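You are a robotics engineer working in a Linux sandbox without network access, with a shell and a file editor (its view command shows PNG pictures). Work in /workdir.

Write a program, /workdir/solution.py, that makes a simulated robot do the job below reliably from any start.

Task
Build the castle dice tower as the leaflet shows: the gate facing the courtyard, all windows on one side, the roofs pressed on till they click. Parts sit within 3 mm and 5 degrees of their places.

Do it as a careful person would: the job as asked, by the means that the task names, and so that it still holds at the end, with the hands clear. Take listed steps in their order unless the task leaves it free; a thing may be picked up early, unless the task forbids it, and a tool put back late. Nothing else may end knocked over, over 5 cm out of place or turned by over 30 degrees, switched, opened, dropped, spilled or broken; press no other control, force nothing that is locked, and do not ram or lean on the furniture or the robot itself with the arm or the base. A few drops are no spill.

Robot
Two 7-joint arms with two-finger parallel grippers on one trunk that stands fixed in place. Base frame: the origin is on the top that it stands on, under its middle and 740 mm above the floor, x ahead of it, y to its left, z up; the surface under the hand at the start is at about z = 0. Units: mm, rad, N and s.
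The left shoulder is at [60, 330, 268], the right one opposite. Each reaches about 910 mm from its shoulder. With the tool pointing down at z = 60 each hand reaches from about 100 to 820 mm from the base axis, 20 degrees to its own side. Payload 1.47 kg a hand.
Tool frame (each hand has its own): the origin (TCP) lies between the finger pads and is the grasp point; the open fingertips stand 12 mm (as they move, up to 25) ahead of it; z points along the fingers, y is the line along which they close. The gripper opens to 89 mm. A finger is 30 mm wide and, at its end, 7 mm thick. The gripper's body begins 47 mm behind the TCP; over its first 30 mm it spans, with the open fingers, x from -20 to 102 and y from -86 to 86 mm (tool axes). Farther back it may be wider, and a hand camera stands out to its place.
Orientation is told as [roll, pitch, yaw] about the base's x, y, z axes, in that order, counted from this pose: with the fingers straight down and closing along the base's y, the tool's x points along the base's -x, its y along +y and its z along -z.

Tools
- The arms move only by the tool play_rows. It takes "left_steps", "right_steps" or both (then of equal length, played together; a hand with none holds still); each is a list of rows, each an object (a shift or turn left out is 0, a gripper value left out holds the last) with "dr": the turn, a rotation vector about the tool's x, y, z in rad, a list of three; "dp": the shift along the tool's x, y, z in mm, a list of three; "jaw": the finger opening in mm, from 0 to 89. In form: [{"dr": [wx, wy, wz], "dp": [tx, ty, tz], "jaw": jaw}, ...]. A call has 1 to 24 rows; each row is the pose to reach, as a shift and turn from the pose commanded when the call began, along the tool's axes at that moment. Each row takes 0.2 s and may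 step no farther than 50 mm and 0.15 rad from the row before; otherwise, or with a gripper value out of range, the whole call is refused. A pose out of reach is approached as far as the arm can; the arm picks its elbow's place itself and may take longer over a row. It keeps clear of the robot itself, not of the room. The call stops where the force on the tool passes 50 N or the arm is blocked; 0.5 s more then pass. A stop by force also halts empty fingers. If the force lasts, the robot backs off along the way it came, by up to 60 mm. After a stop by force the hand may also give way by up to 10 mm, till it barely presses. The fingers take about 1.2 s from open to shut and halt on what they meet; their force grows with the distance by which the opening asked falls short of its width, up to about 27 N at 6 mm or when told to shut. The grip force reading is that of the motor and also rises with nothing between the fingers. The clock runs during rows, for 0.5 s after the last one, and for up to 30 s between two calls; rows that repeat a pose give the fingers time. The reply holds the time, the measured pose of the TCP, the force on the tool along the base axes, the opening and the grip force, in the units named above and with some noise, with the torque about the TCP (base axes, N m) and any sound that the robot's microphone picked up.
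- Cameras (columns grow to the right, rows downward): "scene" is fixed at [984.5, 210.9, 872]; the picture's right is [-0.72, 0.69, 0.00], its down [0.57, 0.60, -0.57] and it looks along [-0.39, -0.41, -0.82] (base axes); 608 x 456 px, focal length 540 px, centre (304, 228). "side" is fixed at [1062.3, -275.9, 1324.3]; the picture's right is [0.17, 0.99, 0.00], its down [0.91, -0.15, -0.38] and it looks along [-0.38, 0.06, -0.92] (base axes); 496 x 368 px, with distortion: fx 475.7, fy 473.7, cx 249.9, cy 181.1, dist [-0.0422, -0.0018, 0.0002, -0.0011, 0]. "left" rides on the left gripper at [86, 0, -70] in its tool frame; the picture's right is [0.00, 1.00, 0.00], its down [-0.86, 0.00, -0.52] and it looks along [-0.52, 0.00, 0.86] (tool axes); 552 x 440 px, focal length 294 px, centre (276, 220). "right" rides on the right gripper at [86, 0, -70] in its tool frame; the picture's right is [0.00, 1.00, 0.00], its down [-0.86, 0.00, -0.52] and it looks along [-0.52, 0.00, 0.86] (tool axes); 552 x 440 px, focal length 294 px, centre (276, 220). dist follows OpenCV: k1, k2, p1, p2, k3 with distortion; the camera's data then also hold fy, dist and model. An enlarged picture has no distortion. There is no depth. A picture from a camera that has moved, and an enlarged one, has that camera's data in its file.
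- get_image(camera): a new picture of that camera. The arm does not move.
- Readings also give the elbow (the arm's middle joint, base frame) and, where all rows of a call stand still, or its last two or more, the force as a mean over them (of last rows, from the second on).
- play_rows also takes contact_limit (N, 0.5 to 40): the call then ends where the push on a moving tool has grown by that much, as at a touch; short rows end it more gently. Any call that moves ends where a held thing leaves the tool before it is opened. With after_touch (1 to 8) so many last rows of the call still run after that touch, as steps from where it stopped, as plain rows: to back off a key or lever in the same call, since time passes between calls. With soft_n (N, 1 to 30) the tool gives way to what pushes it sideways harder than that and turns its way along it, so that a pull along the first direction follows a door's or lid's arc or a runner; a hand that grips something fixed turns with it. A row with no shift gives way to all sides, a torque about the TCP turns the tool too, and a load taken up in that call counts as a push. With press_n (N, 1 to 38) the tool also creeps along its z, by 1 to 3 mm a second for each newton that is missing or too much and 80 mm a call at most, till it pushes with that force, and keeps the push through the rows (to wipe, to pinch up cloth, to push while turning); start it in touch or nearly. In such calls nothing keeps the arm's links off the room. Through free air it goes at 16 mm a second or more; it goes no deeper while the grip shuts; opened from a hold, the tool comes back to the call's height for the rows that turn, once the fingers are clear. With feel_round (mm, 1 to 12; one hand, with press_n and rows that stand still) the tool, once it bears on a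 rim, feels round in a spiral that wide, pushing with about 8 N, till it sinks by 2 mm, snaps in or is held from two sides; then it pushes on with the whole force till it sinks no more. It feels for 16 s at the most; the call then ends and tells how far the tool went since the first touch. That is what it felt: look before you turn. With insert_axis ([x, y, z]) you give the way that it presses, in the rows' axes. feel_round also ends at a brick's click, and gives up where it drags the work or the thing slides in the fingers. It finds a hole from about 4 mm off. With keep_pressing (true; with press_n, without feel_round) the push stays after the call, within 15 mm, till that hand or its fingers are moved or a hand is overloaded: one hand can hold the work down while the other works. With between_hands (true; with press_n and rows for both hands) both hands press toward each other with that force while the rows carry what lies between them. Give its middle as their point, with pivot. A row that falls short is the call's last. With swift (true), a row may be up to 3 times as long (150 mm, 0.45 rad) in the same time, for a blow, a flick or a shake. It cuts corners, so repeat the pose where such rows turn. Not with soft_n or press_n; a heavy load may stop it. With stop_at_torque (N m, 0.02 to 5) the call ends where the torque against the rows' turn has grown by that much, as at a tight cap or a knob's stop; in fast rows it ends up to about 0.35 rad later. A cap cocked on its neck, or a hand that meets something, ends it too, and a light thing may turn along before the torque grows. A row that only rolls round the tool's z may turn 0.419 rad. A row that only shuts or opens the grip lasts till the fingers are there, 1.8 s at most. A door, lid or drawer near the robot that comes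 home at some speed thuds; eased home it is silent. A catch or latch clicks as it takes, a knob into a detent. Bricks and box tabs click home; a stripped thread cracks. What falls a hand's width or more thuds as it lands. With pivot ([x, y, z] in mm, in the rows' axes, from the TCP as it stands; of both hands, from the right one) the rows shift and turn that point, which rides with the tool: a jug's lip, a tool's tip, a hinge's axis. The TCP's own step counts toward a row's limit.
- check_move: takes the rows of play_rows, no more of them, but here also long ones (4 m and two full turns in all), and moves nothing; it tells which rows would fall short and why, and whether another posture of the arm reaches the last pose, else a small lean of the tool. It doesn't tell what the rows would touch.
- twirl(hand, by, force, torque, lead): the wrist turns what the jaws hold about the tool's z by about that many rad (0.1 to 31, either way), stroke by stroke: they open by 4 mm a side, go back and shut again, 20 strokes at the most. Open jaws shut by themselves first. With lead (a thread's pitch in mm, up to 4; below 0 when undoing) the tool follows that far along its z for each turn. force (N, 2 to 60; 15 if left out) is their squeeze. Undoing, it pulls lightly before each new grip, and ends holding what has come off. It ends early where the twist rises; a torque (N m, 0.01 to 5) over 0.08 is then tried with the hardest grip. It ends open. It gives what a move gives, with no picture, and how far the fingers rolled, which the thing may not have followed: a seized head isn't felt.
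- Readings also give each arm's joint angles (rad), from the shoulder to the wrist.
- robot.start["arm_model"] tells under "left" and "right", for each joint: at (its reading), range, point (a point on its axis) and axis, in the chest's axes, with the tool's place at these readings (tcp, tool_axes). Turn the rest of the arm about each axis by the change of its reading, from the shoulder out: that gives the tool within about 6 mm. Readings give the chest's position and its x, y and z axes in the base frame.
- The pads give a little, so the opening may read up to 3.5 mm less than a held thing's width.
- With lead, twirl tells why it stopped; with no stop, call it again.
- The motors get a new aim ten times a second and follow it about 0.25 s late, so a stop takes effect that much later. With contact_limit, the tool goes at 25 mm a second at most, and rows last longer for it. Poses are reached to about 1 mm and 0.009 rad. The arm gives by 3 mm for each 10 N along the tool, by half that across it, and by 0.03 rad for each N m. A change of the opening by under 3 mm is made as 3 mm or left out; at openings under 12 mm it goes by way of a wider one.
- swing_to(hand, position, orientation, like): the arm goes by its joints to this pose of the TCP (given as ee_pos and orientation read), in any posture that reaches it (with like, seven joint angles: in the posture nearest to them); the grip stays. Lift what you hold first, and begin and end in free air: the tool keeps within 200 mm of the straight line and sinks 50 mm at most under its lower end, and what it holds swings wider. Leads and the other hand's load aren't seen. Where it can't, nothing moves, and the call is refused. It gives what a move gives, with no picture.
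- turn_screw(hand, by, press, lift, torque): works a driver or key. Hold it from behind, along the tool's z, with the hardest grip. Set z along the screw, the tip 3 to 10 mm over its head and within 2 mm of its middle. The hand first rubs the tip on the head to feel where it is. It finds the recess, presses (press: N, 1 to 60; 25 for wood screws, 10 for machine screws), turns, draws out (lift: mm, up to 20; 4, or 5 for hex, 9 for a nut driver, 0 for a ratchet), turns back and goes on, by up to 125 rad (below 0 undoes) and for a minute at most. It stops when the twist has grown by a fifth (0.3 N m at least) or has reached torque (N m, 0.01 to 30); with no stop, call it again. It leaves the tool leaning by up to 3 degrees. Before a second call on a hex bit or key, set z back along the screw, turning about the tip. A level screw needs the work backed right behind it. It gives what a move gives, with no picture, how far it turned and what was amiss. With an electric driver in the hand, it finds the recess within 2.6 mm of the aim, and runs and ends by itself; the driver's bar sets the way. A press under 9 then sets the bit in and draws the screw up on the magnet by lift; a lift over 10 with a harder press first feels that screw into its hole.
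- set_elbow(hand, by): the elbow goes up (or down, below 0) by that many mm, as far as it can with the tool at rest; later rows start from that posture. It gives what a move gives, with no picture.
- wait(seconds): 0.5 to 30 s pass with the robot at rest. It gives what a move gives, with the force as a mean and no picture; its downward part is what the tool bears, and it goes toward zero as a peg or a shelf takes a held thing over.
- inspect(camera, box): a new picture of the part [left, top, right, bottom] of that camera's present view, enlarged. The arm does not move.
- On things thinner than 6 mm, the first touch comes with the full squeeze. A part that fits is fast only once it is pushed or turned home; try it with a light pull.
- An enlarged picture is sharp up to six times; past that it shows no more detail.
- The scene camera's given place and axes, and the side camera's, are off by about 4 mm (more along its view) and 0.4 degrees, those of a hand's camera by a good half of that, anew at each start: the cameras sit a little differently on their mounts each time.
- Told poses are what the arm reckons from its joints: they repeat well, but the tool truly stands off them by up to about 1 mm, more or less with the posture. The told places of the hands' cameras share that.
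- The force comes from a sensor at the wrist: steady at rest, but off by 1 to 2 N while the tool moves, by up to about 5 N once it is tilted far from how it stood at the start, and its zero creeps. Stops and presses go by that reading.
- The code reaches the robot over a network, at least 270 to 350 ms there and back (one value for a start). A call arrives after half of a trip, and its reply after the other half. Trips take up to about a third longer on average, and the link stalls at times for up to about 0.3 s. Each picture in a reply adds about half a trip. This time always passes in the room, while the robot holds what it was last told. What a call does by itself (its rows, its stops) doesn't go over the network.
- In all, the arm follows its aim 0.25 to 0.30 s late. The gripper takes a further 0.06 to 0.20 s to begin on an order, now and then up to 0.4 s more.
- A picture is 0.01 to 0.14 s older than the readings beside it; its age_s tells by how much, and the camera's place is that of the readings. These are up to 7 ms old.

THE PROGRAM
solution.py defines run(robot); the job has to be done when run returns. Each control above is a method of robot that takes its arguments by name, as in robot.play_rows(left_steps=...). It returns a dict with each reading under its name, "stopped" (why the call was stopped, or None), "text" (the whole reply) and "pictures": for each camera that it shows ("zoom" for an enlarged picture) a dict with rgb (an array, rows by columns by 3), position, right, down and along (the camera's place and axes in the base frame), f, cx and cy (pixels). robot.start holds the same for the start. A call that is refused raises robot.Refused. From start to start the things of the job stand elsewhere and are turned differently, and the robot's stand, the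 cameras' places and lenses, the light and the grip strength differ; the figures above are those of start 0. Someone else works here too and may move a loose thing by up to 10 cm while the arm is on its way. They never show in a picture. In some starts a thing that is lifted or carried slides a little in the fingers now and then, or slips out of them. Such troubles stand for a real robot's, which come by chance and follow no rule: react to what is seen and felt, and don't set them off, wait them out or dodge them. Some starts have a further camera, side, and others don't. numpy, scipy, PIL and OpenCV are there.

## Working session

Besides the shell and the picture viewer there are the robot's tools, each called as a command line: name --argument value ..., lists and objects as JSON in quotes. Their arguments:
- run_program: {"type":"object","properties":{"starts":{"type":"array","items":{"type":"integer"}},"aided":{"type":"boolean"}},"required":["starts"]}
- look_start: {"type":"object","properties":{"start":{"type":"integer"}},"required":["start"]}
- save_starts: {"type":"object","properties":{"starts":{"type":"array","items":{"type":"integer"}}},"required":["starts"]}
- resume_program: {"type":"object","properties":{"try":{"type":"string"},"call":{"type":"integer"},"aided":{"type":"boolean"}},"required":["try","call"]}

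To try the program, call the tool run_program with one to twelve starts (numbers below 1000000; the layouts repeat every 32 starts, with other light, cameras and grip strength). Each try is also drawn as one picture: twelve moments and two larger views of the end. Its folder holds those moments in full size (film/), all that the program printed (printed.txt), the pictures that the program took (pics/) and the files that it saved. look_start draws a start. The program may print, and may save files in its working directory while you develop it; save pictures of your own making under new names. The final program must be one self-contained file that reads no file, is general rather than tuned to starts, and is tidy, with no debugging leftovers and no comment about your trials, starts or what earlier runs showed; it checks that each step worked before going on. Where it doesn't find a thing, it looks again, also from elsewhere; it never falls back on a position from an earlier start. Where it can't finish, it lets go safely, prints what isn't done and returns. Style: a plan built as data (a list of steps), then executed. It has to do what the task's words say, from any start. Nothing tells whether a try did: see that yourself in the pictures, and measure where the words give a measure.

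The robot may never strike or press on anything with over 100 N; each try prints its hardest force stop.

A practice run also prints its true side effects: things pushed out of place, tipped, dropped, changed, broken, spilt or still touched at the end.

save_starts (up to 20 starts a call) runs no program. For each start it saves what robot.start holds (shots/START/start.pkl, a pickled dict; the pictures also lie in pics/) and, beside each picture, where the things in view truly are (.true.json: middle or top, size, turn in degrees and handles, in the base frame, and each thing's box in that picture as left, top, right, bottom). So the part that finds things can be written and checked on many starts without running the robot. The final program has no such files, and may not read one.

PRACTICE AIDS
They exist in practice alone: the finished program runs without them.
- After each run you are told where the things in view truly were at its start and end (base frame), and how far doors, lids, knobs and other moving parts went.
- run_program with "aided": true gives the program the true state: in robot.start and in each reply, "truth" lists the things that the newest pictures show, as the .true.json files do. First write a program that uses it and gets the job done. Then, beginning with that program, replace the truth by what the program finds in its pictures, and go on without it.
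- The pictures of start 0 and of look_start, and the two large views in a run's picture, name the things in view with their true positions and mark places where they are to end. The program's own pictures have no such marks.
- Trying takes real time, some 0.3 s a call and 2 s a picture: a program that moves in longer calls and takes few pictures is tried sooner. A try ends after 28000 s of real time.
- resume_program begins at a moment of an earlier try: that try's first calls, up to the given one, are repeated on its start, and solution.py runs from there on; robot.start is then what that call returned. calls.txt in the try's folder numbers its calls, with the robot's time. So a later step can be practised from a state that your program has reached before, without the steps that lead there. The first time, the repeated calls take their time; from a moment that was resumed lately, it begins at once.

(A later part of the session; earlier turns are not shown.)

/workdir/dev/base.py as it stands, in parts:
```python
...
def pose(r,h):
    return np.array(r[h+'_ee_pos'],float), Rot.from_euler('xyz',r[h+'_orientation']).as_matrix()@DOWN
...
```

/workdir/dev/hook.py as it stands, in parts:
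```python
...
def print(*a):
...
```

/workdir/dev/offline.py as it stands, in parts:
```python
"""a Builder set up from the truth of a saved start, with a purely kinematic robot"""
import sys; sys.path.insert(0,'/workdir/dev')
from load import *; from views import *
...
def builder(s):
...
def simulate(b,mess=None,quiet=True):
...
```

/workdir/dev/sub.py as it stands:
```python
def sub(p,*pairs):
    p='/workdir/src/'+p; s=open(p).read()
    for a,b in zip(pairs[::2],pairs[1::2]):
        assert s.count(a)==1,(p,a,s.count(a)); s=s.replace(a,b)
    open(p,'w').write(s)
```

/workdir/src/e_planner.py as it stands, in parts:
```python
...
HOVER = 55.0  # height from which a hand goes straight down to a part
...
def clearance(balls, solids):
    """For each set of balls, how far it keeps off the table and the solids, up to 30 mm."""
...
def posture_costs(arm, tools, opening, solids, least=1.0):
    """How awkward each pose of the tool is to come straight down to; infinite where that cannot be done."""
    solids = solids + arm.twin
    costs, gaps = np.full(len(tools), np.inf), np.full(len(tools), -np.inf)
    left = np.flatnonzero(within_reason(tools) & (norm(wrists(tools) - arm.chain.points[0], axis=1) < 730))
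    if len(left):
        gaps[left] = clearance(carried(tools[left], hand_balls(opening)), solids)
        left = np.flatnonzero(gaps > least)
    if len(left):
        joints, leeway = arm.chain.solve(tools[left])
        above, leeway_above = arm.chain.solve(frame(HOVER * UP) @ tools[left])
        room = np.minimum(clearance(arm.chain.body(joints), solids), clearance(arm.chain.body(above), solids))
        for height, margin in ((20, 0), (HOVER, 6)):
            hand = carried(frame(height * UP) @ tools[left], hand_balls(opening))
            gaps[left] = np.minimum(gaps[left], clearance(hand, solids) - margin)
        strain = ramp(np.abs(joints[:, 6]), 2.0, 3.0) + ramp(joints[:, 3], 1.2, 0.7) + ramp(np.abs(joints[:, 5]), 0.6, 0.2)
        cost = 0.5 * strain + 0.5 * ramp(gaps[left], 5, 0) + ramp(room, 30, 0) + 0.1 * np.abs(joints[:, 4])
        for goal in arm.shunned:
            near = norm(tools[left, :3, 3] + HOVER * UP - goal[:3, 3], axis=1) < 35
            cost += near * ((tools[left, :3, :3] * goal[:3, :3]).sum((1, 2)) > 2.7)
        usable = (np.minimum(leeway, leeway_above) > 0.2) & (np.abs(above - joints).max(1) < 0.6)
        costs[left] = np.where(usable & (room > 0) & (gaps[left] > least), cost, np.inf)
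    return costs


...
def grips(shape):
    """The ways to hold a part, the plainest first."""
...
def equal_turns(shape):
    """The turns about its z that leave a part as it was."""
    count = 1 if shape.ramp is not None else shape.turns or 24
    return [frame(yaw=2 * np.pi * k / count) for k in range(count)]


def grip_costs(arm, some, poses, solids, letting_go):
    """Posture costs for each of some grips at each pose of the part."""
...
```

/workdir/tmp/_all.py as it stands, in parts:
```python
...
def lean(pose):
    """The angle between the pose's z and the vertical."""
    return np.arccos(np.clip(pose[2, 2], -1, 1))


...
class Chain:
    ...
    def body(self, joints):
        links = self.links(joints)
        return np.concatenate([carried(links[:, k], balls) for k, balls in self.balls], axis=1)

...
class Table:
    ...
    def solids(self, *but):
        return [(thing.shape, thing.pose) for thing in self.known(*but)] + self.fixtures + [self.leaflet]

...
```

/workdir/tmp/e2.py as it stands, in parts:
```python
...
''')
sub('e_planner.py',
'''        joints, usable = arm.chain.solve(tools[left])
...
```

```bash
cd /workdir && cat > tmp/e.py <<'EOF'
import sys; sys.path.insert(0,'/workdir/dev')
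from sub import sub
sub('e_planner.py','clearance(arm.chain.body(above), solids))','clearance(arm.chain.body(above), solids) + 10)','((20, 0), (HOVER, 6))','((20, 0), (HOVER, 2))')
EOF
python tmp/e.py; cat > tmp/d5.py <<'EOF'
import sys; sys.path.insert(0,'/workdir/dev')
from offline import *
for s in map(int,sys.argv[1:]):
    b=builder(s)
    def mess(b,t):
        if t.kind=='roof' and lean(t.pose)<.2 or 'penn' in t.kind:
            some=grips(t.shape)[:200]; src=t.pose@np.array(equal_turns(t.shape))
            out=[]
            for a in b.arms:
                c=grip_costs(a,some,src,b.solids(t),False); tw=a.twin; a.twin=[]
                c2=grip_costs(a,some,src,b.solids(t),False); a.twin=tw
                out.append((int(np.isfinite(c).sum()),int(np.isfinite(c2).sum())))
            print('  ',t.kind,t.pose[:3,3].round(),out)
        return ''
    print(s,' | '.join(simulate(b,mess)),flush=True)
EOF
export OMP_NUM_THREADS=1; python tmp/d5.py 1 28 2>/dev/null > tmp/o1.txt & sleep 2;  python tmp/d5.py 14 25 2>/dev/null; wait; cat tmp/o1.txt
```

```text
   roof [303.  98.   4.] [(578, 578), (592, 592)]
   roof [186. 214.   4.] [(0, 0), (0, 522)]
   red pennant [176. 128.   4.] [(30, 30), (92, 132)]
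   yellow pennant [130. 174.   4.] [(22, 22), (50, 96)]
14 roof NONE (40s) | turn -60 r c0.4 t0>0
   roof [301. 103.   4.] [(556, 556), (566, 566)]
   roof [189. 224.   4.] [(0, 0), (0, 506)]
   red pennant [176. 139.   4.] [(20, 20), (64, 108)]
   yellow pennant [132. 187.   4.] [(18, 18), (42, 88)]
25 roof NONE (37s) | turn -60 r c0.4 t0>0 | turn -60 r c0.4 t0>0
   roof [294.  96.   4.] [(602, 602), (616, 616)]
   roof [258. 138.   4.] [(18, 18), (614, 614)]
   roof [187. 222.   4.] [(0, 0), (0, 506)]
   red pennant [170. 137.   4.] [(26, 26), (86, 130)]
   yellow pennant [128. 187.   4.] [(18, 18), (42, 88)]
1 roof NONE (40s) | turn 60 r c0.4 t0>0 | yello r c1.7 t23>23 (3s) | turn -60 r c0.4 t0>0
   roof [303.  98.   4.] [(578, 578), (592, 592)]
   roof [186. 214.   4.] [(0, 0), (0, 522)]
   red pennant [176. 128.   4.] [(30, 30), (94, 134)]
   yellow pennant [130. 174.   4.] [(22, 22), (50, 96)]
28 roof NONE (32s) | red p r c2.4 t8>8 (0s) | turn -60 l c1.0 t0>0
```

```bash
cd /workdir && wc -l src/*.py && cat dev/mk.sh && ls runs | tail -20
```

```text
    83 src/a_head.py
   356 src/b_shapes.py
   426 src/c_vision.py
   245 src/d_arm.py
   215 src/e_planner.py
   256 src/f_table.py
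   457 src/g_builder.py
  2038 total
#!/bin/bash
cd /workdir; if [ "$1" = final ]; then cat src/*.py > solution.py; else cat src/*.py dev/hook.py $1 > solution.py; fi
python -c "import solution" && python -m pyflakes solution.py 2>/dev/null | head
017_start34
017_start36
017_start39
017_start46
017_start49
017_start57
017_start63
018_start0
019_start63
020_start0
021_start0
022_start0
023_start33
023_start36
023_start46
023_start49
023_start51
023_start57
023_start60
023_start62
```

```bash
cd /workdir && cat src/a_head.py src/b_shapes.py
```

```text
"""Builds the castle dice tower of the leaflet with two arms and their cameras.

Units are mm, rad and N. Poses are 4 x 4 matrices in the base frame. A part's own frame has
its origin under its middle and z up; x runs along a rampart, toward the gate, along a flag,
and on the courtyard from the tower to the pillars. Windows lie on the -y side.
"""
from collections import Counter
from dataclasses import dataclass, replace
from functools import cached_property, lru_cache, partial, wraps
from itertools import product

import cv2
import numpy as np
from numpy.linalg import inv, norm
from scipy.spatial import ConvexHull
from scipy.spatial.distance import cdist
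from scipy.spatial.transform import Rotation

DEG = np.pi / 180
UP = np.array([0.0, 0.0, 1.0])


class Trouble(Exception):
    """A step did not work out."""


# ------------------------------------------------------------------ poses

def frame(xyz=(0, 0, 0), yaw=0.0, pitch=0.0, roll=0.0):
    pose = np.eye(4)
    pose[:3, :3] = Rotation.from_euler("xyz", [roll, pitch, yaw]).as_matrix()
    pose[:3, 3] = xyz
    return pose


def from_vector(v):
    """The pose of a shift v[:3] and a rotation vector v[3:]."""
    pose = np.eye(4)
    pose[:3, :3] = Rotation.from_rotvec(v[3:]).as_matrix()
    pose[:3, 3] = v[:3]
    return pose


def axes_pose(position, axes):
    """The pose with these x, y and z axes."""
    return from_vector(np.r_[position, Rotation.from_matrix(np.transpose(axes)).as_rotvec()])


def to_vector(pose):
    return np.r_[pose[:3, 3], Rotation.from_matrix(pose[:3, :3]).as_rotvec()]


def apply(pose, points):
    return np.asarray(points, float) @ pose[:3, :3].T + pose[:3, 3]


def shifted(pose, by):
    """The pose moved along the base axes."""
    pose = pose.copy()
    pose[:3, 3] += by
    return pose


def heading(pose):
    return np.arctan2(pose[1, 0], pose[0, 0])


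def lean(pose):
    """The angle between the pose's z and the vertical."""
    return np.arccos(np.clip(pose[2, 2], -1, 1))


def angle_between(a, b):
    return norm(to_vector(inv(a) @ b)[3:])


def apart(a, b):
    """The level distance between two poses."""
    return norm(a[:2, 3] - b[:2, 3])


DOWN = np.diag([-1.0, 1.0, -1.0, 1.0])  # the tool at orientation [0, 0, 0]


# ------------------------------------------------------------------ models of the things

class Shape:
    """Convex solids, with the edges that a camera can see on them."""

    def __init__(self, colour=None, turns=1, lying=()):
        self.colour = colour
        self.turns = turns  # how often its edges look the same in a full turn; 0 for a round thing
        self.rests = [np.eye(4)] + [frame(pitch=p * DEG, roll=r * DEG) for p, r in lying]
        self.steady = self.rests[:2]  # the ways in which it may be set down
        self.solids, self.edges, self.flanks, self.pinches, self.nips = [], [], [], [], []
        self.painted = self.solids  # the solids that bear its colour
        self.ramp = self.window = self.holder = self.marks = None
        self.sway = 0.0  # how far it may lean where it stands
        self.period = 0.0  # the step at which its edges repeat along x
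        self.sketches = {}

    def outline(self, points, closed=True):
        points = [np.array(p, float) for p in points]
        self.edges += zip(points, points[1:] + points[:1] if closed else points[1:])

    def rectangle(self, x0, x1, y0, y1, z):
        self.outline([(x0, y0, z), (x1, y0, z), (x1, y1, z), (x0, y1, z)])

    def uprights(self, x0, x1, y0, y1, z0, z1):
        for x, y in product((x0, x1), (y0, y1)):
            self.outline([(x, y, z0), (x, y, z1)], closed=False)

    def block(self, x0, x1, y0, y1, z0, z1):
        self.solids.append(np.array(list(product((x0, x1), (y0, y1), (z0, z1))), float))

    def box(self, x0, x1, y0, y1, z0, z1, rims=None):
        self.block(x0, x1, y0, y1, z0, z1)
        self.uprights(x0, x1, y0, y1, z0, z1)
        for z in (z0, z1) if rims is None else rims:
            self.rectangle(x0, x1, y0, y1, z)

    @staticmethod
    def circle(x, y, z, radius, count=20):
        angles = np.arange(count) * 2 * np.pi / count
        return np.c_[x + radius * np.cos(angles), y + radius * np.sin(angles), np.full(count, z)]

    def ring(self, x, y, z, radius):
        count = int(np.clip(4 * radius, 10, 32))
        self.outline(self.circle(x, y, z, radius * (1 + (np.pi / count) ** 2 / 3), count))

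    def cone(self, x, y, z0, r0, z1, r1):
        self.solids.append(np.r_[self.circle(x, y, z0, r0), self.circle(x, y, z1, r1)])
        self.flanks.append((x, y, z0, r0, z1, r1))

    def pinch(self, point, yaw, width, depths, offsets=(0, -5, 5, -9, 9), cost=0.0):
        """A place to take it by, across y turned by `yaw`; the fingertips go one of the depths past the point."""
        self.pinches.append((frame(point, yaw * DEG), width, depths, offsets, cost))

    def nip(self, point, yaw, width, cost=0.0):
        """A place to take it by its edges when it lies flat; from a cost of 2 on, it leaves no room for a second hand."""
        self.nips += [(frame(point) @ inv(rest) @ frame(yaw=yaw * DEG), width, cost) for rest in self.rests[1:]]

    @cached_property
    def corners(self):
        return np.concatenate(self.solids)

    @cached_property
    def middle(self):
        return (self.corners.min(0) + self.corners.max(0)) / 2

    @cached_property
    def radius(self):
        return norm(self.corners - self.middle, axis=1).max()

    @cached_property
    def planes(self):
        """For each solid, its faces as rows [normal, offset]; inside is below zero."""
        return [np.unique(ConvexHull(s).equations.round(4), axis=0) for s in self.solids]

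    def stood(self, pose, level):
        """The pose raised or lowered till the thing touches the level."""
        return shifted(pose, (level - apply(pose, self.corners)[:, 2].min()) * UP)

    def farthest(self, one, other):
        """How far any corner moves between two poses."""
        return norm(apply(one, self.corners) - apply(other, self.corners), axis=1).max()

    def surroundings(self, pose, margin):
        corners = apply(pose, self.corners)
        return np.concatenate([corners + step for step in margin * np.r_[np.eye(3)[:2], -np.eye(3)[:2]]])

    def hides(self, points, eye):
        hidden = np.zeros(len(points), bool)
        for planes in self.planes:
            depth = -(points @ planes[:, :3].T + planes[:, 3]) - 0.06
            rate = (eye - points) @ planes[:, :3].T + 1e-9
            enter = np.where(rate < 0, depth / rate, 0).max(1)
            leave = np.where(rate > 0, depth / rate, 1).min(1)
            hidden |= np.maximum(enter, 0) < np.minimum(leave, 1)
        return hidden

    def distance(self, points):
        """A lower bound on the distance of the points from the thing."""
        return np.min([(points @ p[:, :3].T + p[:, 3]).max(-1) for p in self.planes], axis=0)

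    def samples(self, eye, spacing):
        """Points on the edges and outlines that show from the eye, and their directions."""
        lines = list(self.edges)
        for x, y, z0, r0, z1, r1 in self.flanks:
            dx, dy, dz = eye - (x, y, z0)
            cosine = (r0 - dz * (r0 - r1) / (z1 - z0)) / max(np.hypot(dx, dy), 1e-6)
            if abs(cosine) < 1:
                for a in np.arctan2(dy, dx) + np.array([1, -1]) * np.arccos(cosine):
                    lines.append([(x + r * np.cos(a), y + r * np.sin(a), z) for r, z in ((r0, z0), (r1, z1))])
        lines = np.array(lines, float)
        spans = lines[:, 1] - lines[:, 0]
        lengths = norm(spans, axis=1)
        counts = np.maximum(1, np.round(lengths / spacing)).astype(int)
        which = np.repeat(np.arange(len(lines)), counts)
        along = np.concatenate([(np.arange(n) + 0.5) / n for n in counts])
        points = lines[which, 0] + spans[which] * along[:, None]
        seen = ~self.hides(points, eye)
        return points[seen], (spans / lengths[:, None])[which][seen]

    def sketch(self, eye):
        """Some sixty samples as they show from about the eye's direction."""
        direction = tuple(np.round(6 * (eye - self.middle) / norm(eye - self.middle)))
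        if direction not in self.sketches:
            points, directions = self.samples(self.middle + 60 * np.array(direction), self.radius / 10)
            some = np.linspace(0, len(points) - 1, min(60, len(points))).astype(int)
            self.sketches[direction] = points[some], directions[some]
        return self.sketches[direction]


SOCKET_DEPTH = 6.0  # how far a part goes into the courtyard or the storey under it
COURT_TOP = 14.0
TRAY_FLOOR = 4.0
TOWER_X, PILLAR_X, RAMPART_X, SIDE_Y = -64.0, 81.0, 19.0, 36.0
PEG_XY, TURRET_TOP = 22.0, 33.6


def courtyard_shape():
    shape = Shape("felt")
    shape.block(-100, 100, -50, 50, 0, COURT_TOP)
    shape.rectangle(-100, 100, -50, 50, COURT_TOP)
    shape.rectangle(-34, 70, -31, 31, COURT_TOP + 0.2)
    holes = [(TOWER_X, 0, 24.85, 24.85), (PILLAR_X, 0, 2.58, 23.2)]
    for y in (-SIDE_Y, SIDE_Y):
        holes += [(RAMPART_X, y, 48.25, 2.58), (PILLAR_X, y, 9.18, 9.18)]
    for x, y, a, b in holes:
        shape.rectangle(x - a, x + a, y - b, y + b, COURT_TOP)
    shape.painted = [np.array(list(product((-34, 70), (-31, 31), (COURT_TOP,))), float)]
    return shape


def storey_shape(colour, height, ramp):
    """`ramp` gives x and z of the two ends of the green ramp inside."""
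    shape = Shape(colour, turns=4, lying=[(90, 0), (180, 0)])
    shape.box(-27.83, 27.83, -27.83, 27.83, SOCKET_DEPTH, height)
    shape.block(-24.5, 24.5, -24.5, 24.5, 0, SOCKET_DEPTH)
    for half, z in ((24.98, height), (24.5, 0)):
        shape.rectangle(-half, half, -half, half, z)
    walls = Shape()
    for a, b in ((-28, -25), (25, 28)):
        walls.block(a, b, -28, 28, SOCKET_DEPTH, height)
        walls.block(-28, 28, a, b, SOCKET_DEPTH, height)
    shape.painted = walls.solids
    shape.ramp = np.array(ramp, float)
    shape.pinch((0, 0, height - 9), 90, 56, (9,))
    shape.pinch((0, 0, height - 7), 0, 56, (6,), cost=0.8)
    shape.window = np.array(list(product((-4, 0, 4), (-28.5,), height - np.array([19, 23, 27]))))
    return shape


def crown_shape():
    shape = Shape("stone", turns=4, lying=[(90, 0), (180, 0)])
    wall = Shape()
    inner, outer = 25.09, 27.87
    wall.block(-PEG_XY, PEG_XY, inner, outer, SOCKET_DEPTH, 22)
    wall.box(-4.92, 4.92, inner, outer, 22, 27.93, rims=[27.93])
    wall.outline([(-16, outer, SOCKET_DEPTH), (16, outer, SOCKET_DEPTH)], closed=False)
    for y, side in product((inner, outer), (-1, 1)):
        wall.outline([(5 * side, y, 22), (15 * side, y, 22)], closed=False)
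    for k in range(4):
        turn = frame(yaw=k * np.pi / 2)
        shape.solids += [apply(turn, s) for s in wall.solids]
        shape.edges += [apply(turn, e) for e in wall.edges]
        x, y, _ = apply(turn, (PEG_XY, PEG_XY, 0))
        shape.cone(x, y, SOCKET_DEPTH, 7.8, TURRET_TOP, 7.8)
        shape.cone(x, y, TURRET_TOP, 4, 39.04, 4)
        for z, radius in ((TURRET_TOP, 7.8), (39.04, 4), (40.06, 3)):
            shape.ring(x, y, z, radius)
    shape.painted = list(shape.solids)
    shape.block(-24.5, 24.5, -24.5, 24.5, 0, SOCKET_DEPTH)
    shape.pinch((0, 0, 16), 0, 56, (7,), offsets=(0,))
    return shape


def pillar_shape():
    shape = Shape("stone", turns=4, lying=[(87.8, 0), (180, 0)])
    shape.box(-8.8, 8.8, -8.8, 8.8, 0.15, 29.85, rims=[0.15])
    shape.box(-9.98, 9.98, -9.98, 9.98, 29.85, 44)
    shape.rectangle(-2.67, 2.67, -2.67, 2.67, 44)
    shape.pinch((0, 0, 37), 0, 20, (7, 4))
    return shape


def rampart_shape(half, merlons):
    shape = Shape("tan", turns=2, lying=[(0, 90)])
    merlon, sill, face = 9.85, 28.25, 2.43
    shape.box(-half, half, -face, face, 0, sill, rims=[0])
    shape.period = (2 * half - merlon) / (merlons - 1)
    for k in range(merlons):
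        x = k * shape.period - half
        shape.box(x, x + merlon, -face, face, sill, 34, rims=[34])
        if k:
            shape.rectangle(x - shape.period + merlon, x, -face, face, sill)
    shape.pinch((0, 0, 24), 0, 4.5, (6,))
    for x in np.linspace(-1, 1, 7) * (half - 10):
        shape.nip((x, 0, 17), 0, 34, cost=0.0 if abs(x) > 35 else 2 + abs(x) / 50)
    for z in (17, 11, 23) if half < 35 else ():
        shape.nip((0, 0, z), 90, 2 * half, cost=abs(z - 17) / 12)
    shape.holder = Shape()
    shape.holder.block(-half - 3.8, half + 3.8, -5.2, 5.2, 0, 6)
    return shape


def roof_shape():
    shape = Shape("blue", turns=0, lying=[(116.8, 0)])
    profile = [(0, 9.92), (0.52, 10.42), (8.02, 10.42), (25.93, 1.21)]
    for low, high in zip(profile, profile[1:]):
        shape.cone(0, 0, *low, *high)
    for z, radius in profile + [(0, 4.66)]:
        shape.ring(0, 0, z, radius)
    shape.pinch((0, 0, 4.5), 0, 21, (2.5, 4), offsets=(0, -2, 2))
    return shape


def pennant_shape(colour):
    shape = Shape(colour, lying=[(0, 90), (0, -90)])
    shape.cone(0, 0, 0.8, 2.39, 51, 2.39)
    shape.solids.append(np.r_[shape.circle(0, 0, 0, 1.5), shape.circle(0, 0, 52, 1.5)])
    for z, radius in ((0.8, 2.39), (51, 2.39), (52, 1.5)):
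        shape.ring(0, 0, z, radius)
    flag = [(2, 33.1), (21.87, 36.7), (21.87, 46.37), (2, 49.67)]
    sides = [[(x, y, z) for x, z in flag] for y in (-1.36, 1.36)]
    shape.solids.append(np.concatenate(sides))
    for side in sides:
        shape.outline(side, closed=False)
    for k in (1, 2):
        shape.outline([side[k] for side in sides], closed=False)
    shape.sway, shape.steady, shape.rests[0] = 0.04, shape.rests[1:], frame(pitch=0.05)
    shape.pinch((5, 0, 43), 0, 4.7, (7,), offsets=(0, -5, 5))
    for z, cost in ((11, 0.0), (6, 0.3), (15, 0.3)):
        shape.nip((0, 0, z), 90, 4.7, cost)
    shape.nip((9.8, 0, 42), 90, 24.3, cost=2.5)
    shape.holder = Shape()
    shape.holder.cone(0, 0, 0, 6.8, 13, 6.8)
    return shape


def tray_shape(colour):
    shape = Shape(colour, turns=2)
    for a, b in ((-132, -128), (128, 132)):
        shape.block(-145, 145, a, b, 0, 10)
        shape.block(a + np.sign(a) * 13, b + np.sign(a) * 13, -132, 132, 0, 10)
    shape.block(-145, 145, -132, 132, 0, TRAY_FLOOR - 0.5)
    for side in (-1, 1):
        shape.outline([(-130, 131 * side, 10), (130, 131 * side, 10)], closed=False)
        shape.outline([(144 * side, -117, 10), (144 * side, 117, 10)], closed=False)
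    return shape


def leaflet_shape(ridge, back, printed):
    """A tent whose front rises from the y axis to the ridge (x, z), and whose back comes down at x = `back`."""
    def front(across, up):
        return np.array([(v * ridge[0], u, v * ridge[1]) for u, v in product(across, np.divide(up, norm(ridge)))])

    shape, across, length = Shape(), np.linspace(-200, 200, 9), norm(ridge)
    shape.solids.append(np.r_[front((-211, 211), (0, length)), [(back, u, 0) for u in (-211, 211)]])
    paper = np.r_[front(across, np.linspace(100, length - 12, 4)), front(across[:5], (8, 45)), front(across[5:], (5,))]
    shape.marks = [
        ("paper", 1.0, paper),
        ("paper", -0.5, front((-223, 223), np.linspace(20, length - 12, 6))),
        ("dark", 0.7, front((70, 100, 155, 185), (20, 73))) if printed else ("mat", -0.2, paper),
        ("mat", 0.7, np.array([(10, u, 0) for u in across])),
    ]
    return shape


def headroom_shape():
    """The room that anything on the table may take up."""
    shape = Shape()
    shape.block(200, 900, -900, 900, 0, 265)
    return shape


def stand_shape():
    """The feet of the arms, and the post between them."""
    shape = Shape()
    shape.block(-300, 70, -60, 60, 0, 110)
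    shape.block(-300, 25, -30, 30, 0, 900)
    for y in (-330, 330):
        shape.cone(60, y, 0, 70, 190, 70)
    return shape


def column_shape():
    """The room that a parked arm takes up over its foot."""
    shape = Shape()
    shape.cone(0, 0, 0, 80, 215, 80)
    shape.cone(0, 0, 215, 130, 620, 130)
    return shape


def fingertip(opening):
    """How far the fingers reach past the TCP; they swing on links of 55 mm."""
    return np.sqrt(55 ** 2 - (opening / 2 - 9) ** 2) - 30.04


@lru_cache(None)
def fingers_shape(opening):
    """The fingers and knuckles, in the tool's frame."""
    shape, y, z = Shape(), opening / 2, fingertip(opening)
    for side in (-1, 1):
        shape.block(-16, 16, side * y, side * (y + 7), z - 39, z)
        shape.block(-10, 10, side * y, side * (y + 14), z - 50, z - 12)
        shape.block(-19, 19, side * (y + 3), side * (y + 32), -75, z - 39)
    return shape


def pads_shape(opening):
    """The sharp edges of the finger pads, in the tool's frame."""
    shape, y, z = Shape(), opening / 2, fingertip(opening)
    shape.block(-1, 1, -1, 1, -1, 1)
    lines = [[(-10, y, z - 0.55), (10, y, z - 0.55)], [(-9, y, z - 37.74), (9, y, z - 37.74)],
             [(16, y + 6.83, z - 11), (16, y + 6.83, z - 2)]]
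    lines += [[(x, y, z - 32), (x, y, z - 5)] for x in (-14.53, 14.53)]
    lines += [[(16, y + 3, z - back), (16, y + 6.2, z - back)] for back in (1.73, 39.1)]
    shape.edges = [np.array(line) * (1, side, 1) for line in lines for side in (-1, 1)]
    return shape


SHAPES = {
    "courtyard": courtyard_shape(),
    "pillar": pillar_shape(),
    "long rampart": rampart_shape(47.75, 6),
    "short rampart": rampart_shape(22.87, 3),
    "gatehouse": storey_shape("stone", 60, [(-25, 50.7), (21, 7.5)]),
    "beige storey": storey_shape("tan", 48, [(-1.8, 17), (25, 38.5)]),
    "purple storey": storey_shape("purple", 48, [(-25, 38.5), (1.8, 17)]),
    "crown": crown_shape(),
    "roof": roof_shape(),
    "red pennant": pennant_shape("red"),
    "yellow pennant": pennant_shape("yellow"),
    "orange tray": tray_shape("orange"),
    "white tray": tray_shape("white"),
}
LEAFLETS = [leaflet_shape((-151, 262), -300, printed=True), leaflet_shape((-42, 170), -265, printed=False)]
```

```bash
cd /workdir && cat src/d_arm.py
```

```text
# ------------------------------------------------------------------ arms

TURN_STEP = 0.5 * DEG  # rows take effect in steps of this angle and of 1 mm
MOUNT = frame((86, 0, -70.5), pitch=-31.15 * DEG) @ frame(yaw=np.pi / 2)  # a hand's camera in the tool's frame


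def chain_of_balls(start, end, radius):
    """Rows [x, y, z, radius] of balls that fill a rod."""
    count = int(norm(np.subtract(end, start)) / radius) + 2
    return np.c_[np.linspace(start, end, count), np.full(count, radius)]


def carried(poses, balls):
    """The balls as each of the poses carries them."""
    centres = balls[:, :3] @ poses[:, :3, :3].transpose(0, 2, 1) + poses[:, None, :3, 3]
    return np.dstack([centres, np.broadcast_to(balls[:, 3], centres.shape[:2])])


@lru_cache(None)
def hand_balls(opening):
    """Balls in the tool's frame that fill the gripper and its camera."""
    y, tip = opening / 2, fingertip(opening)
    half = [(x, y + 3.5, tip - back, 3.5) for x in np.linspace(-12.5, 12.5, 6) for back in np.arange(3.5, 40, 5)]
    half += [(x, y + out, tip, 0) for x in (-16, 16) for out in (0, 7)]
    half += [(x, y + 8.5, tip - back, 5.5) for x in (-5, 5) for back in (17.5, 25, 33, 41)]
    half += [(x, y + out, tip - back, 13) for x in (-6, 6) for out, back in ((13, 50), (28, 60))]
    half += [(0, y / 2 + 32, -64, 19), (0, 24, -72, 27), (0, 14, -102, 40)]
    body = [(0, 0, -72, 27), (0, 0, -140, 42), (-45, 0, -100, 23), (93, 0, -81, 25), (65, 0, -112, 20)]
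    return np.r_[half, np.array(half) * (1, -1, 1, 1), body]


class Balls:
    """Stands in for a shape where only clearances count."""

    def __init__(self, balls):
        self.centres, self.radii = balls[:, :3], balls[:, 3]
        self.corners = np.r_[self.centres - self.radii[:, None], self.centres + self.radii[:, None]]

    def distance(self, points):
        return (cdist(points, self.centres) - self.radii).min(1)


class Chain:
    """The joints of one arm; works on many postures at once."""

    def __init__(self, model, chest):
        self.limits = np.array(model["range"], float)
        undo, points, axes = chest, [], []
        for point, axis, reading in zip(model["point"], model["axis"], model["at"]):
            axis = np.array(axis) / norm(axis)
            points.append(apply(undo, point))
            axes.append(undo[:3, :3] @ axis)
            undo = undo @ frame(point) @ from_vector(np.r_[0, 0, 0, -reading * axis]) @ inv(frame(point))
        self.points, self.axes = np.array(points), np.array(axes)
        self.home = undo @ axes_pose(model["tcp"], model["tool_axes"])
        self.twists = np.zeros((7, 4, 4))
        self.twists[:, :3, :3] = [np.cross(np.eye(3), axis) for axis in axes]
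        self.twists[:, :3, 3] = np.cross(points, axes)
        forearm = points[4] + axes[4] * ((points[3] - points[4]) @ axes[4])
        bend = points[6] - 97 * self.home[:3, 2]
        self.balls = [(1, chain_of_balls((points[0] + points[2]) / 2, points[2], 75)),
                      (3, chain_of_balls(points[3], forearm, 62)),
                      (4, chain_of_balls(forearm, points[4], 55)),
                      (5, chain_of_balls(points[5], bend, 55)),
                      (5, chain_of_balls(bend, points[6], 45))]

    def links(self, joints):
        angles = np.atleast_2d(joints)[..., None, None]
        links = np.eye(4) + np.sin(angles) * self.twists + (1 - np.cos(angles)) * (self.twists @ self.twists)
        for k in range(1, 7):
            links[:, k] = links[:, k - 1] @ links[:, k]
        return links

    def tools(self, joints):
        return self.links(joints)[:, 6] @ self.home

    def body(self, joints):
        links = self.links(joints)
        return np.concatenate([carried(links[:, k], balls) for k, balls in self.balls], axis=1)

    def solve(self, tools, seed=None):
        """Elbow-up postures for these poses of the tool, and how far each keeps off limits and stretched joints."""
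        def turn_left(now):
            return Rotation.from_matrix(tools[:, :3, :3] @ now[:, :3, :3].transpose(0, 2, 1)).as_rotvec()

        joints = np.tile([0, 0.4, 0, 1.7, 0, 1.04, 0] if seed is None else seed, (len(tools), 1)).astype(float)
        if seed is None:
            wrist = tools[:, :3, 3] - 247 * tools[:, :3, 2] - self.points[0]
            joints[:, 0] = np.arctan2(wrist[:, 1], wrist[:, 0]) * self.axes[0, 2]
            left = self.tools(joints)[:, :3, :3].transpose(0, 2, 1) @ tools[:, :3, :3]
            roll = np.arctan2(left[:, 1, 0] - left[:, 0, 1], left[:, 0, 0] + left[:, 1, 1])
            joints[:, 6] = roll * (self.axes[6] @ self.home[:3, 2])
        free = [k for k in range(7) if k != 2 or seed is not None]
        for _ in range(20):
            links = self.links(joints)
            now = links[:, 6] @ self.home
            error = np.c_[tools[:, :3, 3] - now[:, :3, 3], 200 * turn_left(now)]
            if np.abs(error).max() < 0.05:
                break
            axes = np.einsum("nkij,kj->nki", links[..., :3, :3], self.axes)
            points = np.einsum("nkij,kj->nki", links[..., :3, :3], self.points) + links[..., :3, 3]
            gain = np.dstack([np.cross(axes, now[:, None, :3, 3] - points), 200 * axes])[:, free]
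            step = np.linalg.solve(gain @ gain.transpose(0, 2, 1) + 25 * np.eye(len(free)), gain @ error[..., None])[..., 0]
            joints[:, free] += step / np.maximum(1, np.abs(step).max(1, keepdims=True) / 0.4)
        if seed is None:
            joints[:, 6] = (joints[:, 6] + np.pi) % (2 * np.pi) - np.pi
        leeway = np.c_[joints - self.limits[:, 0], self.limits[:, 1] - joints,
                       1.25 - np.abs(joints[:, 3] - 1.8), np.abs(joints[:, 5]) - 0.05]
        return joints, np.where(norm(error, axis=1) < 0.5, leeway.min(1), -1)


class Arm:
    """One arm with its gripper and camera. Both arms share the dict of the newest readings."""

    def __init__(self, robot, side, readings):
        self.robot, self.side, self.readings = robot, side, readings
        self.chain = Chain(robot.start["arm_model"][side], axes_pose(readings["chest position"], readings["chest axes"]))
        picture = robot.start["pictures"][side]
        mount = calibrate(picture, self.opening, MOUNT)
        self.mount = mount.pose if mount.quality > 0.6 else inv(self.tool) @ camera_pose(picture)
        self.lens = View(picture)
        self.rest = frame((330, np.sign(self.chain.points[0, 1]) * 500, 330), np.pi) @ DOWN
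        self.settled = True
        self.clicks = 0  # how many were heard during its moves
        self.twin = []  # the room that the other arm takes up while it is parked
        self.load = self.grip = self.origin = None  # what it holds, how, and where it took it from
        self.goal = self.rest
        self.shunned = []  # goals at which something went wrong

    @property
    def tool(self):
        return frame(self.readings[f"{self.side}_ee_pos"], *self.readings[f"{self.side}_orientation"][::-1]) @ DOWN

    @property
    def joints(self):
        return np.array(self.readings[f"{self.side}_joint angles"], float)

    @property
    def opening(self):
        return self.readings[f"{self.side}_opening"]

    @property
    def force(self):
        return np.array(self.readings[f"{self.side}_wrist_force"], float)

    @property
    def resting(self):
        return apart(self.tool, self.rest) < 30

    def bulk(self, joints, opening):
        """The room that the other arm has to leave to this one in a posture, as a shape and its pose."""
        hand = carried(self.chain.tools(joints), hand_balls(round(opening)))[0]
        balls = np.r_[hand, self.chain.body(joints)[0]]
        balls[:, 3] *= np.where(balls[:, 3] > 15, 1.3, 1)
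        return Balls(balls), np.eye(4)

    def parked_bulk(self):
        joints, _ = self.chain.solve(self.rest[None])
        return [self.bulk(joints, 89), (column_shape(), frame(self.chain.points[0] * (1, 1, 0)))]

    def note(self, reply, may_stop=False):
        self.readings.update(reply)
        self.settled = False
        self.clicks += "snap" in reply["text"]
        if self.load:
            self.load.pose = self.tool @ inv(self.grip.hold)
            if abs(self.opening - self.grip.width) > 2.5:
                lost, self.load = self.load, None
                lost.known = False
                raise Trouble(f"the {lost.kind} slipped out of the fingers")
        if reply["stopped"] and not may_stop:
            raise Trouble(f"the {self.side} arm was stopped: {reply['stopped']}")
        return reply

    def play(self, rows, **options):
        return self.note(self.robot.play_rows(**{f"{self.side}_steps": rows}, **options), "contact_limit" in options)

    def jaw(self, opening):
        self.play([{"jaw": float(np.clip(opening, 0, 89))}])

    def glide(self, goal, pace=35.0, point=(0, 0, 0), jaw=None, **options):
        """Goes straight to the goal at `pace` mm a row; `point`, in the tool's frame, arrives most exactly."""
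        move = inv(self.tool) @ goal
        wanted = to_vector(move)[3:]
        turns = (np.round(wanted / TURN_STEP) + list(product((-1, 0, 1), (-1, 0, 1), (0,)))) * TURN_STEP
        shifts = apply(move, point) - Rotation.from_rotvec(turns).apply(np.array(point, float))
        best = np.argmin(norm(shifts - np.round(shifts), axis=1) ** 2 + (30 * norm(turns - wanted, axis=1)) ** 2)
        shift, turn = np.round(shifts[best]), turns[best]
        count = int(np.clip(np.ceil(max(norm(shift) / pace, norm(turn) / 0.13)), 1, 22))
        shares = np.minimum(np.arange(1, count + 3) / count, 1)
        rows = [{"dp": (share * shift).tolist(), "dr": (share * turn).tolist()} for share in shares]
        if jaw is not None:
            rows[0]["jaw"] = float(np.clip(jaw, 0, 89))
        return self.play(rows, **options)

    def carry(self, pose, pace=5.0, force=4.0):
        """Brings what the hand holds straight to the pose; tells whether it got there without a touch."""
        point = inv(self.grip.hold)[:3, 3]
        return not self.glide(pose @ self.grip.hold, pace, point, contact_limit=force)["stopped"]

    def aim(self, pose, within=0.5):
        """Like `carry`, but corrects what is left over."""
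        for _ in range(3):
            if not self.carry(pose):
                return False
            if apart(self.load.pose, pose) < within:
                break
        return True

    def holds_at(self, pose):
        """Notes where the held part is seen to be."""
        self.load.pose, self.grip = pose, replace(self.grip, hold=inv(pose) @ self.tool)

    def bear_down(self, rows, force, **options):
        """Plays the rows while the tool presses straight down."""
        if lean(self.tool @ DOWN) > 0.12:
            options["insert_axis"] = (-self.tool[2, :3]).tolist()
        self.play(rows, press_n=force, **options)

    def swing(self, joints, halvings=3):
        """Goes by its joints to the posture; a swing that is refused is made in two halves."""
        goal = self.chain.tools(joints)[0]
        orientation = Rotation.from_matrix((goal @ DOWN)[:3, :3]).as_euler("xyz")
        try:
            self.note(self.robot.swing_to(hand=self.side, position=goal[:3, 3].tolist(),
                                          orientation=orientation.tolist(), like=joints.tolist()))
        except self.robot.Refused:
            if not halvings:
                raise
            self.swing((self.joints + joints) / 2, halvings - 1)
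            self.swing(joints, halvings - 1)

    def look(self, points=None):
        """A picture from the hand's camera at rest, enlarged round the points."""
        if not self.settled:
            self.note(self.robot.wait(seconds=0.5))
            self.settled = True
        self.lens.pose = self.tool @ self.mount
        if points is None:
            picture = self.robot.get_image(camera=self.side)["pictures"][self.side]
        else:
            picture = self.robot.inspect(camera=self.side, box=self.lens.box_round(points))["pictures"]["zoom"]
        return View(picture, self.lens.pose, self.lens.mat)
```

```bash
cd /workdir && cat src/e_planner.py
```

```text
# ------------------------------------------------------------------ planning of grips and ways

HOVER = 55.0  # height from which a hand goes straight down to a part
RELEASE = 4.0  # how far each finger opens to let go
MEETING_HEIGHT = 250.0  # where one hand passes a part to the other


def clearance(balls, solids):
    """For each set of balls, how far it keeps off the table and the solids, up to 30 mm."""
    centres, radii = balls[..., :3], balls[..., 3]
    gaps = np.minimum(centres[..., 2] - radii, 30.0)
    low, high = (centres - radii[..., None]).min(1), (centres + radii[..., None]).max(1)
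    for shape, pose in solids:
        corners = apply(pose, shape.corners)
        first, last = corners.min(0) - 30, corners.max(0) + 30
        sets = np.flatnonzero(((high > first) & (low < last)).all(1))
        reach = radii[sets, :, None]
        row, column = np.nonzero(((centres[sets] + reach > first) & (centres[sets] - reach < last)).all(2))
        near = sets[row], column
        if len(row):
            gaps[near] = np.minimum(gaps[near], shape.distance(apply(inv(pose), centres[near])) - radii[near])
    return gaps.min(1)


def wrists(tools):
    return tools[:, :3, 3] - 247 * tools[:, :3, 2]


def within_reason(tools):
    """Which poses of the tool have the wrist off the table and, unless high up, the fingers about level."""
    return ((np.abs(tools[:, 2, 1]) < 0.25) | (tools[:, 2, 3] > MEETING_HEIGHT)) & (wrists(tools)[:, 2] > 70)


def posture_costs(arm, tools, opening, solids, least=1.0):
    """How awkward each pose of the tool is to come straight down to; infinite where that cannot be done."""
    solids = solids + arm.twin
    costs, gaps = np.full(len(tools), np.inf), np.full(len(tools), -np.inf)
    left = np.flatnonzero(within_reason(tools) & (norm(wrists(tools) - arm.chain.points[0], axis=1) < 730))
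    if len(left):
        gaps[left] = clearance(carried(tools[left], hand_balls(opening)), solids)
        left = np.flatnonzero(gaps > least)
    if len(left):
        joints, leeway = arm.chain.solve(tools[left])
        above, leeway_above = arm.chain.solve(frame(HOVER * UP) @ tools[left])
        room = np.minimum(clearance(arm.chain.body(joints), solids), clearance(arm.chain.body(above), solids) + 10)
        for height, margin in ((20, 0), (HOVER, 2)):
            hand = carried(frame(height * UP) @ tools[left], hand_balls(opening))
            gaps[left] = np.minimum(gaps[left], clearance(hand, solids) - margin)
        strain = ramp(np.abs(joints[:, 6]), 2.0, 3.0) + ramp(joints[:, 3], 1.2, 0.7) + ramp(np.abs(joints[:, 5]), 0.6, 0.2)
        cost = 0.5 * strain + 0.5 * ramp(gaps[left], 5, 0) + ramp(room, 30, 0) + 0.1 * np.abs(joints[:, 4])
        for goal in arm.shunned:
            near = norm(tools[left, :3, 3] + HOVER * UP - goal[:3, 3], axis=1) < 35
            cost += near * ((tools[left, :3, :3] * goal[:3, :3]).sum((1, 2)) > 2.7)
        usable = (np.minimum(leeway, leeway_above) > 0.2) & (np.abs(above - joints).max(1) < 0.6)
        costs[left] = np.where(usable & (room > 0) & (gaps[left] > least), cost, np.inf)
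    return costs


@dataclass(frozen=True, eq=False)
class Grip:
    hold: np.ndarray  # the tool in the part's frame
    width: float
    slack: float  # the room for each finger as it comes down
    cost: float
    dig: float = 0.0  # how much deeper the fingertips go in the end, to the ground itself
    felt: bool = False  # whether a touch has told how deep the part sits in the fingers

    @property
    def opening(self):
        return self.width + 2 * self.slack


@lru_cache(None)
def grips(shape):
    """The ways to hold a part, the plainest first."""
    found = []
    for pinch, width, depths, offsets, cost in shape.pinches:
        for angle, flip, depth, offset, slack in product(np.arange(-120, 121, 7.5), (0, np.pi), depths, offsets, (6, 3)):
            hold = pinch @ frame(pitch=angle * DEG) @ frame(yaw=flip) @ DOWN
            hold = hold @ frame((offset, 0, depth - fingertip(width)))
            extra = abs(angle) / 30 + abs(offset) / 12 + 0.2 * (depth != depths[0]) + 0.4 * (slack < 6)
            found.append(Grip(hold, width, slack, cost + extra))
    return sorted(found, key=lambda grip: grip.cost)


@lru_cache(None)
def nips(shape):
    """The ways to hold a flat part by its edges, the plainest first."""
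    found = [Grip(nip @ frame(yaw=flip) @ DOWN @ frame((0, 0, -fingertip(width))), width, slack, cost + (slack < 5), 3.0)
             for (nip, width, cost), flip, slack in product(shape.nips, (0, np.pi), (5, 2.5))]
    return sorted(found, key=lambda grip: grip.cost)


def equal_turns(shape):
    """The turns about its z that leave a part as it was."""
    count = 1 if shape.ramp is not None else shape.turns or 24
    return [frame(yaw=2 * np.pi * k / count) for k in range(count)]


def grip_costs(arm, some, poses, solids, letting_go):
    """Posture costs for each of some grips at each pose of the part."""
    costs = np.zeros((len(some), len(poses)))
    openings = np.array([grip.width + 2 * RELEASE if letting_go else grip.opening for grip in some])
    for opening in np.unique(openings):
        holds = np.array([grip.hold for grip, wide in zip(some, openings) if wide == opening])
        tools = (np.array(poses) @ holds[:, None]).reshape(-1, 4, 4)
        costs[openings == opening] = posture_costs(arm, tools, opening, solids).reshape(len(holds), -1)
    return costs


@dataclass
class Transfer:
    cost: float
    arm: Arm
    grip: Grip
    source: np.ndarray
    goal: int  # which of the goals
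    end: np.ndarray  # that goal


def transfers(arms, some, sources, goals, solids):
    """The ways to bring a part from one of its equal poses to a goal with one of some grips."""
    some = [grip for grip in some if within_reason(sources @ grip.hold).any() and within_reason(goals @ grip.hold).any()]
    for arm in arms:
        taking = grip_costs(arm, some, sources, solids, letting_go=False)
        able = np.flatnonzero(np.isfinite(taking.min(1)))
        for k, placing in zip(able, grip_costs(arm, [some[k] for k in able], goals, solids, letting_go=True)):
            cost = some[k].cost + taking[k].min() + 0.3 * arm.resting
            for goal in np.flatnonzero(np.isfinite(placing)):
                yield Transfer(cost + placing[goal], arm, some[k], sources[taking[k].argmin()], goal, goals[goal])


def best_transfer(arms, shape, pose, goals, solids, onward=None, holds=grips):
    """The best way to bring a part to one of the goals in one grip, or None.

    With `onward`, a second grip has to lead from that goal to one of these poses.
    """
    sources, goals = pose @ np.array(equal_turns(shape)), np.reshape(goals, (-1, 4, 4))
    ways, further = [], np.full(len(goals), 0.0 if onward is None else np.inf)
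    best, done, every = None, 0, holds(shape)
    while done < len(every) and not (best and best.cost < every[done].cost + 0.6):
        some = every[done:done + done // 2 + 4]
        done += len(some)
        ways += transfers(arms, some, sources, goals, solids)
        if onward is not None:
            for way in transfers(arms, some, np.array(onward), goals, solids):
                further[way.goal] = min(further[way.goal], way.cost)
        best = min((way for way in ways if np.isfinite(further[way.goal])),
                   key=lambda way: way.cost + further[way.goal], default=None)
    return best


def best_handover(arms, shape, pose, goals, solids):
    """Two transfers for a flat part: one hand nips it and holds it upright in the air, the other takes it on."""
    spots = product((430, 520), (-120, 0, 120), (MEETING_HEIGHT + 5, MEETING_HEIGHT + 70))
    meetings = np.array([frame(spot, yaw) for spot, yaw in product(spots, np.arange(0, 360, 30) * DEG)])
    some = [grip for grip in nips(shape) if grip.cost < 2]
    firsts = list(transfers(arms, some, pose @ np.array(equal_turns(shape)), meetings, solids))
    pairs = []
    for giver, taker in (arms, arms[::-1]):
        if best_transfer([taker], shape, meetings[len(meetings) // 2], goals, solids) is None:
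            continue
        toward = taker.chain.points[0] - giver.chain.points[0]
        ranked = sorted((first for first in firsts if first.arm is giver),
                        key=lambda first: first.cost - (first.end @ first.grip.hold)[:3, 2] @ toward / 500)
        for first in ranked[:12]:
            joints, _ = giver.chain.solve((first.end @ first.grip.hold)[None])
            second = best_transfer([taker], shape, first.end, goals, solids + [giver.bulk(joints, first.grip.width)])
            if second:
                pairs.append([first, second])
                break
    return min(pairs, key=lambda pair: pair[0].cost + pair[1].cost, default=None)


def best_turn(arms, shape, pose, angle, solids):
    """The transfer that turns a part on the spot, by the angle or as much of it as one grip allows; or None."""
    path = pose @ np.array([frame(yaw=turn) for turn in np.linspace(0, np.clip(angle, -2.6, 2.6), 14)])
    some, ways = grips(shape)[:60], []
    for arm in arms:
        for grip, costs in zip(some, grip_costs(arm, some, path, solids, letting_go=False)):
            costs = np.maximum.accumulate(costs) + np.linspace(5, 0, len(path))
            end = 1 + costs[1:].argmin()
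            cost = costs[end] + grip.cost + norm(grip.hold[:2, 3]) / 5 + 0.3 * arm.resting
            ways.append(Transfer(cost, arm, grip, pose, end, path[end]))
    return min((way for way in ways if np.isfinite(way.cost)), key=lambda way: way.cost, default=None)


def routes(arm, goal, solids):
    """Clear ways to the goal, short ones first: how far to rise, and the postures to swing through."""
    balls, solids = hand_balls(round(arm.opening)), solids + arm.twin
    if arm.load:
        points = np.concatenate([np.linspace(*edge, 4) for edge in arm.load.shape.edges])
        balls = np.r_[balls, np.c_[apply(inv(arm.grip.hold), points), np.zeros(len(points))]]
    heights = np.array([0, 30, 60, 100, 150])
    lifts = np.array([frame(height * UP) for height in heights])
    starts, start_leeway = arm.chain.solve(lifts @ arm.tool, arm.joints)
    ends, end_leeway = arm.chain.solve(lifts @ goal)
    options = list(product(np.flatnonzero((start_leeway > 0.08) | (heights == 0)), np.flatnonzero(end_leeway > 0.08),
                           (0, 0.15, 0.35, 0.6)))
    options.sort(key=lambda o: heights[o[0]] + heights[o[1]] + 500 * o[2] + 60 * bool(o[2]))
    for margin, (a, b, back) in product((14, 6, 2), options):
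        between = (starts[a] + ends[b]) / 2 - back * np.array([0, 1, 0, -0.5, 0, -0.5, 0])
        stops = [starts[a]] + [between] * bool(back) + [ends[b]]
        for first, last in zip(stops, stops[1:]):
            joints = np.linspace(first, last, int(np.abs(last - first).max() / 0.06) + 3)
            tools = arm.chain.tools(joints)
            off_line = tools[:, :3, 3] - np.linspace(tools[0, :3, 3], tools[-1, :3, 3], len(tools))
            if (norm(off_line, axis=1).max() > 170 or tools[:, 2, 3].min() < tools[[0, -1], 2, 3].min() - 35
                    or clearance(carried(tools, balls), solids).min() < margin
                    or clearance(arm.chain.body(joints), solids).min() < margin - 14):
                break
        else:
            yield heights[a], stops[1:]
```

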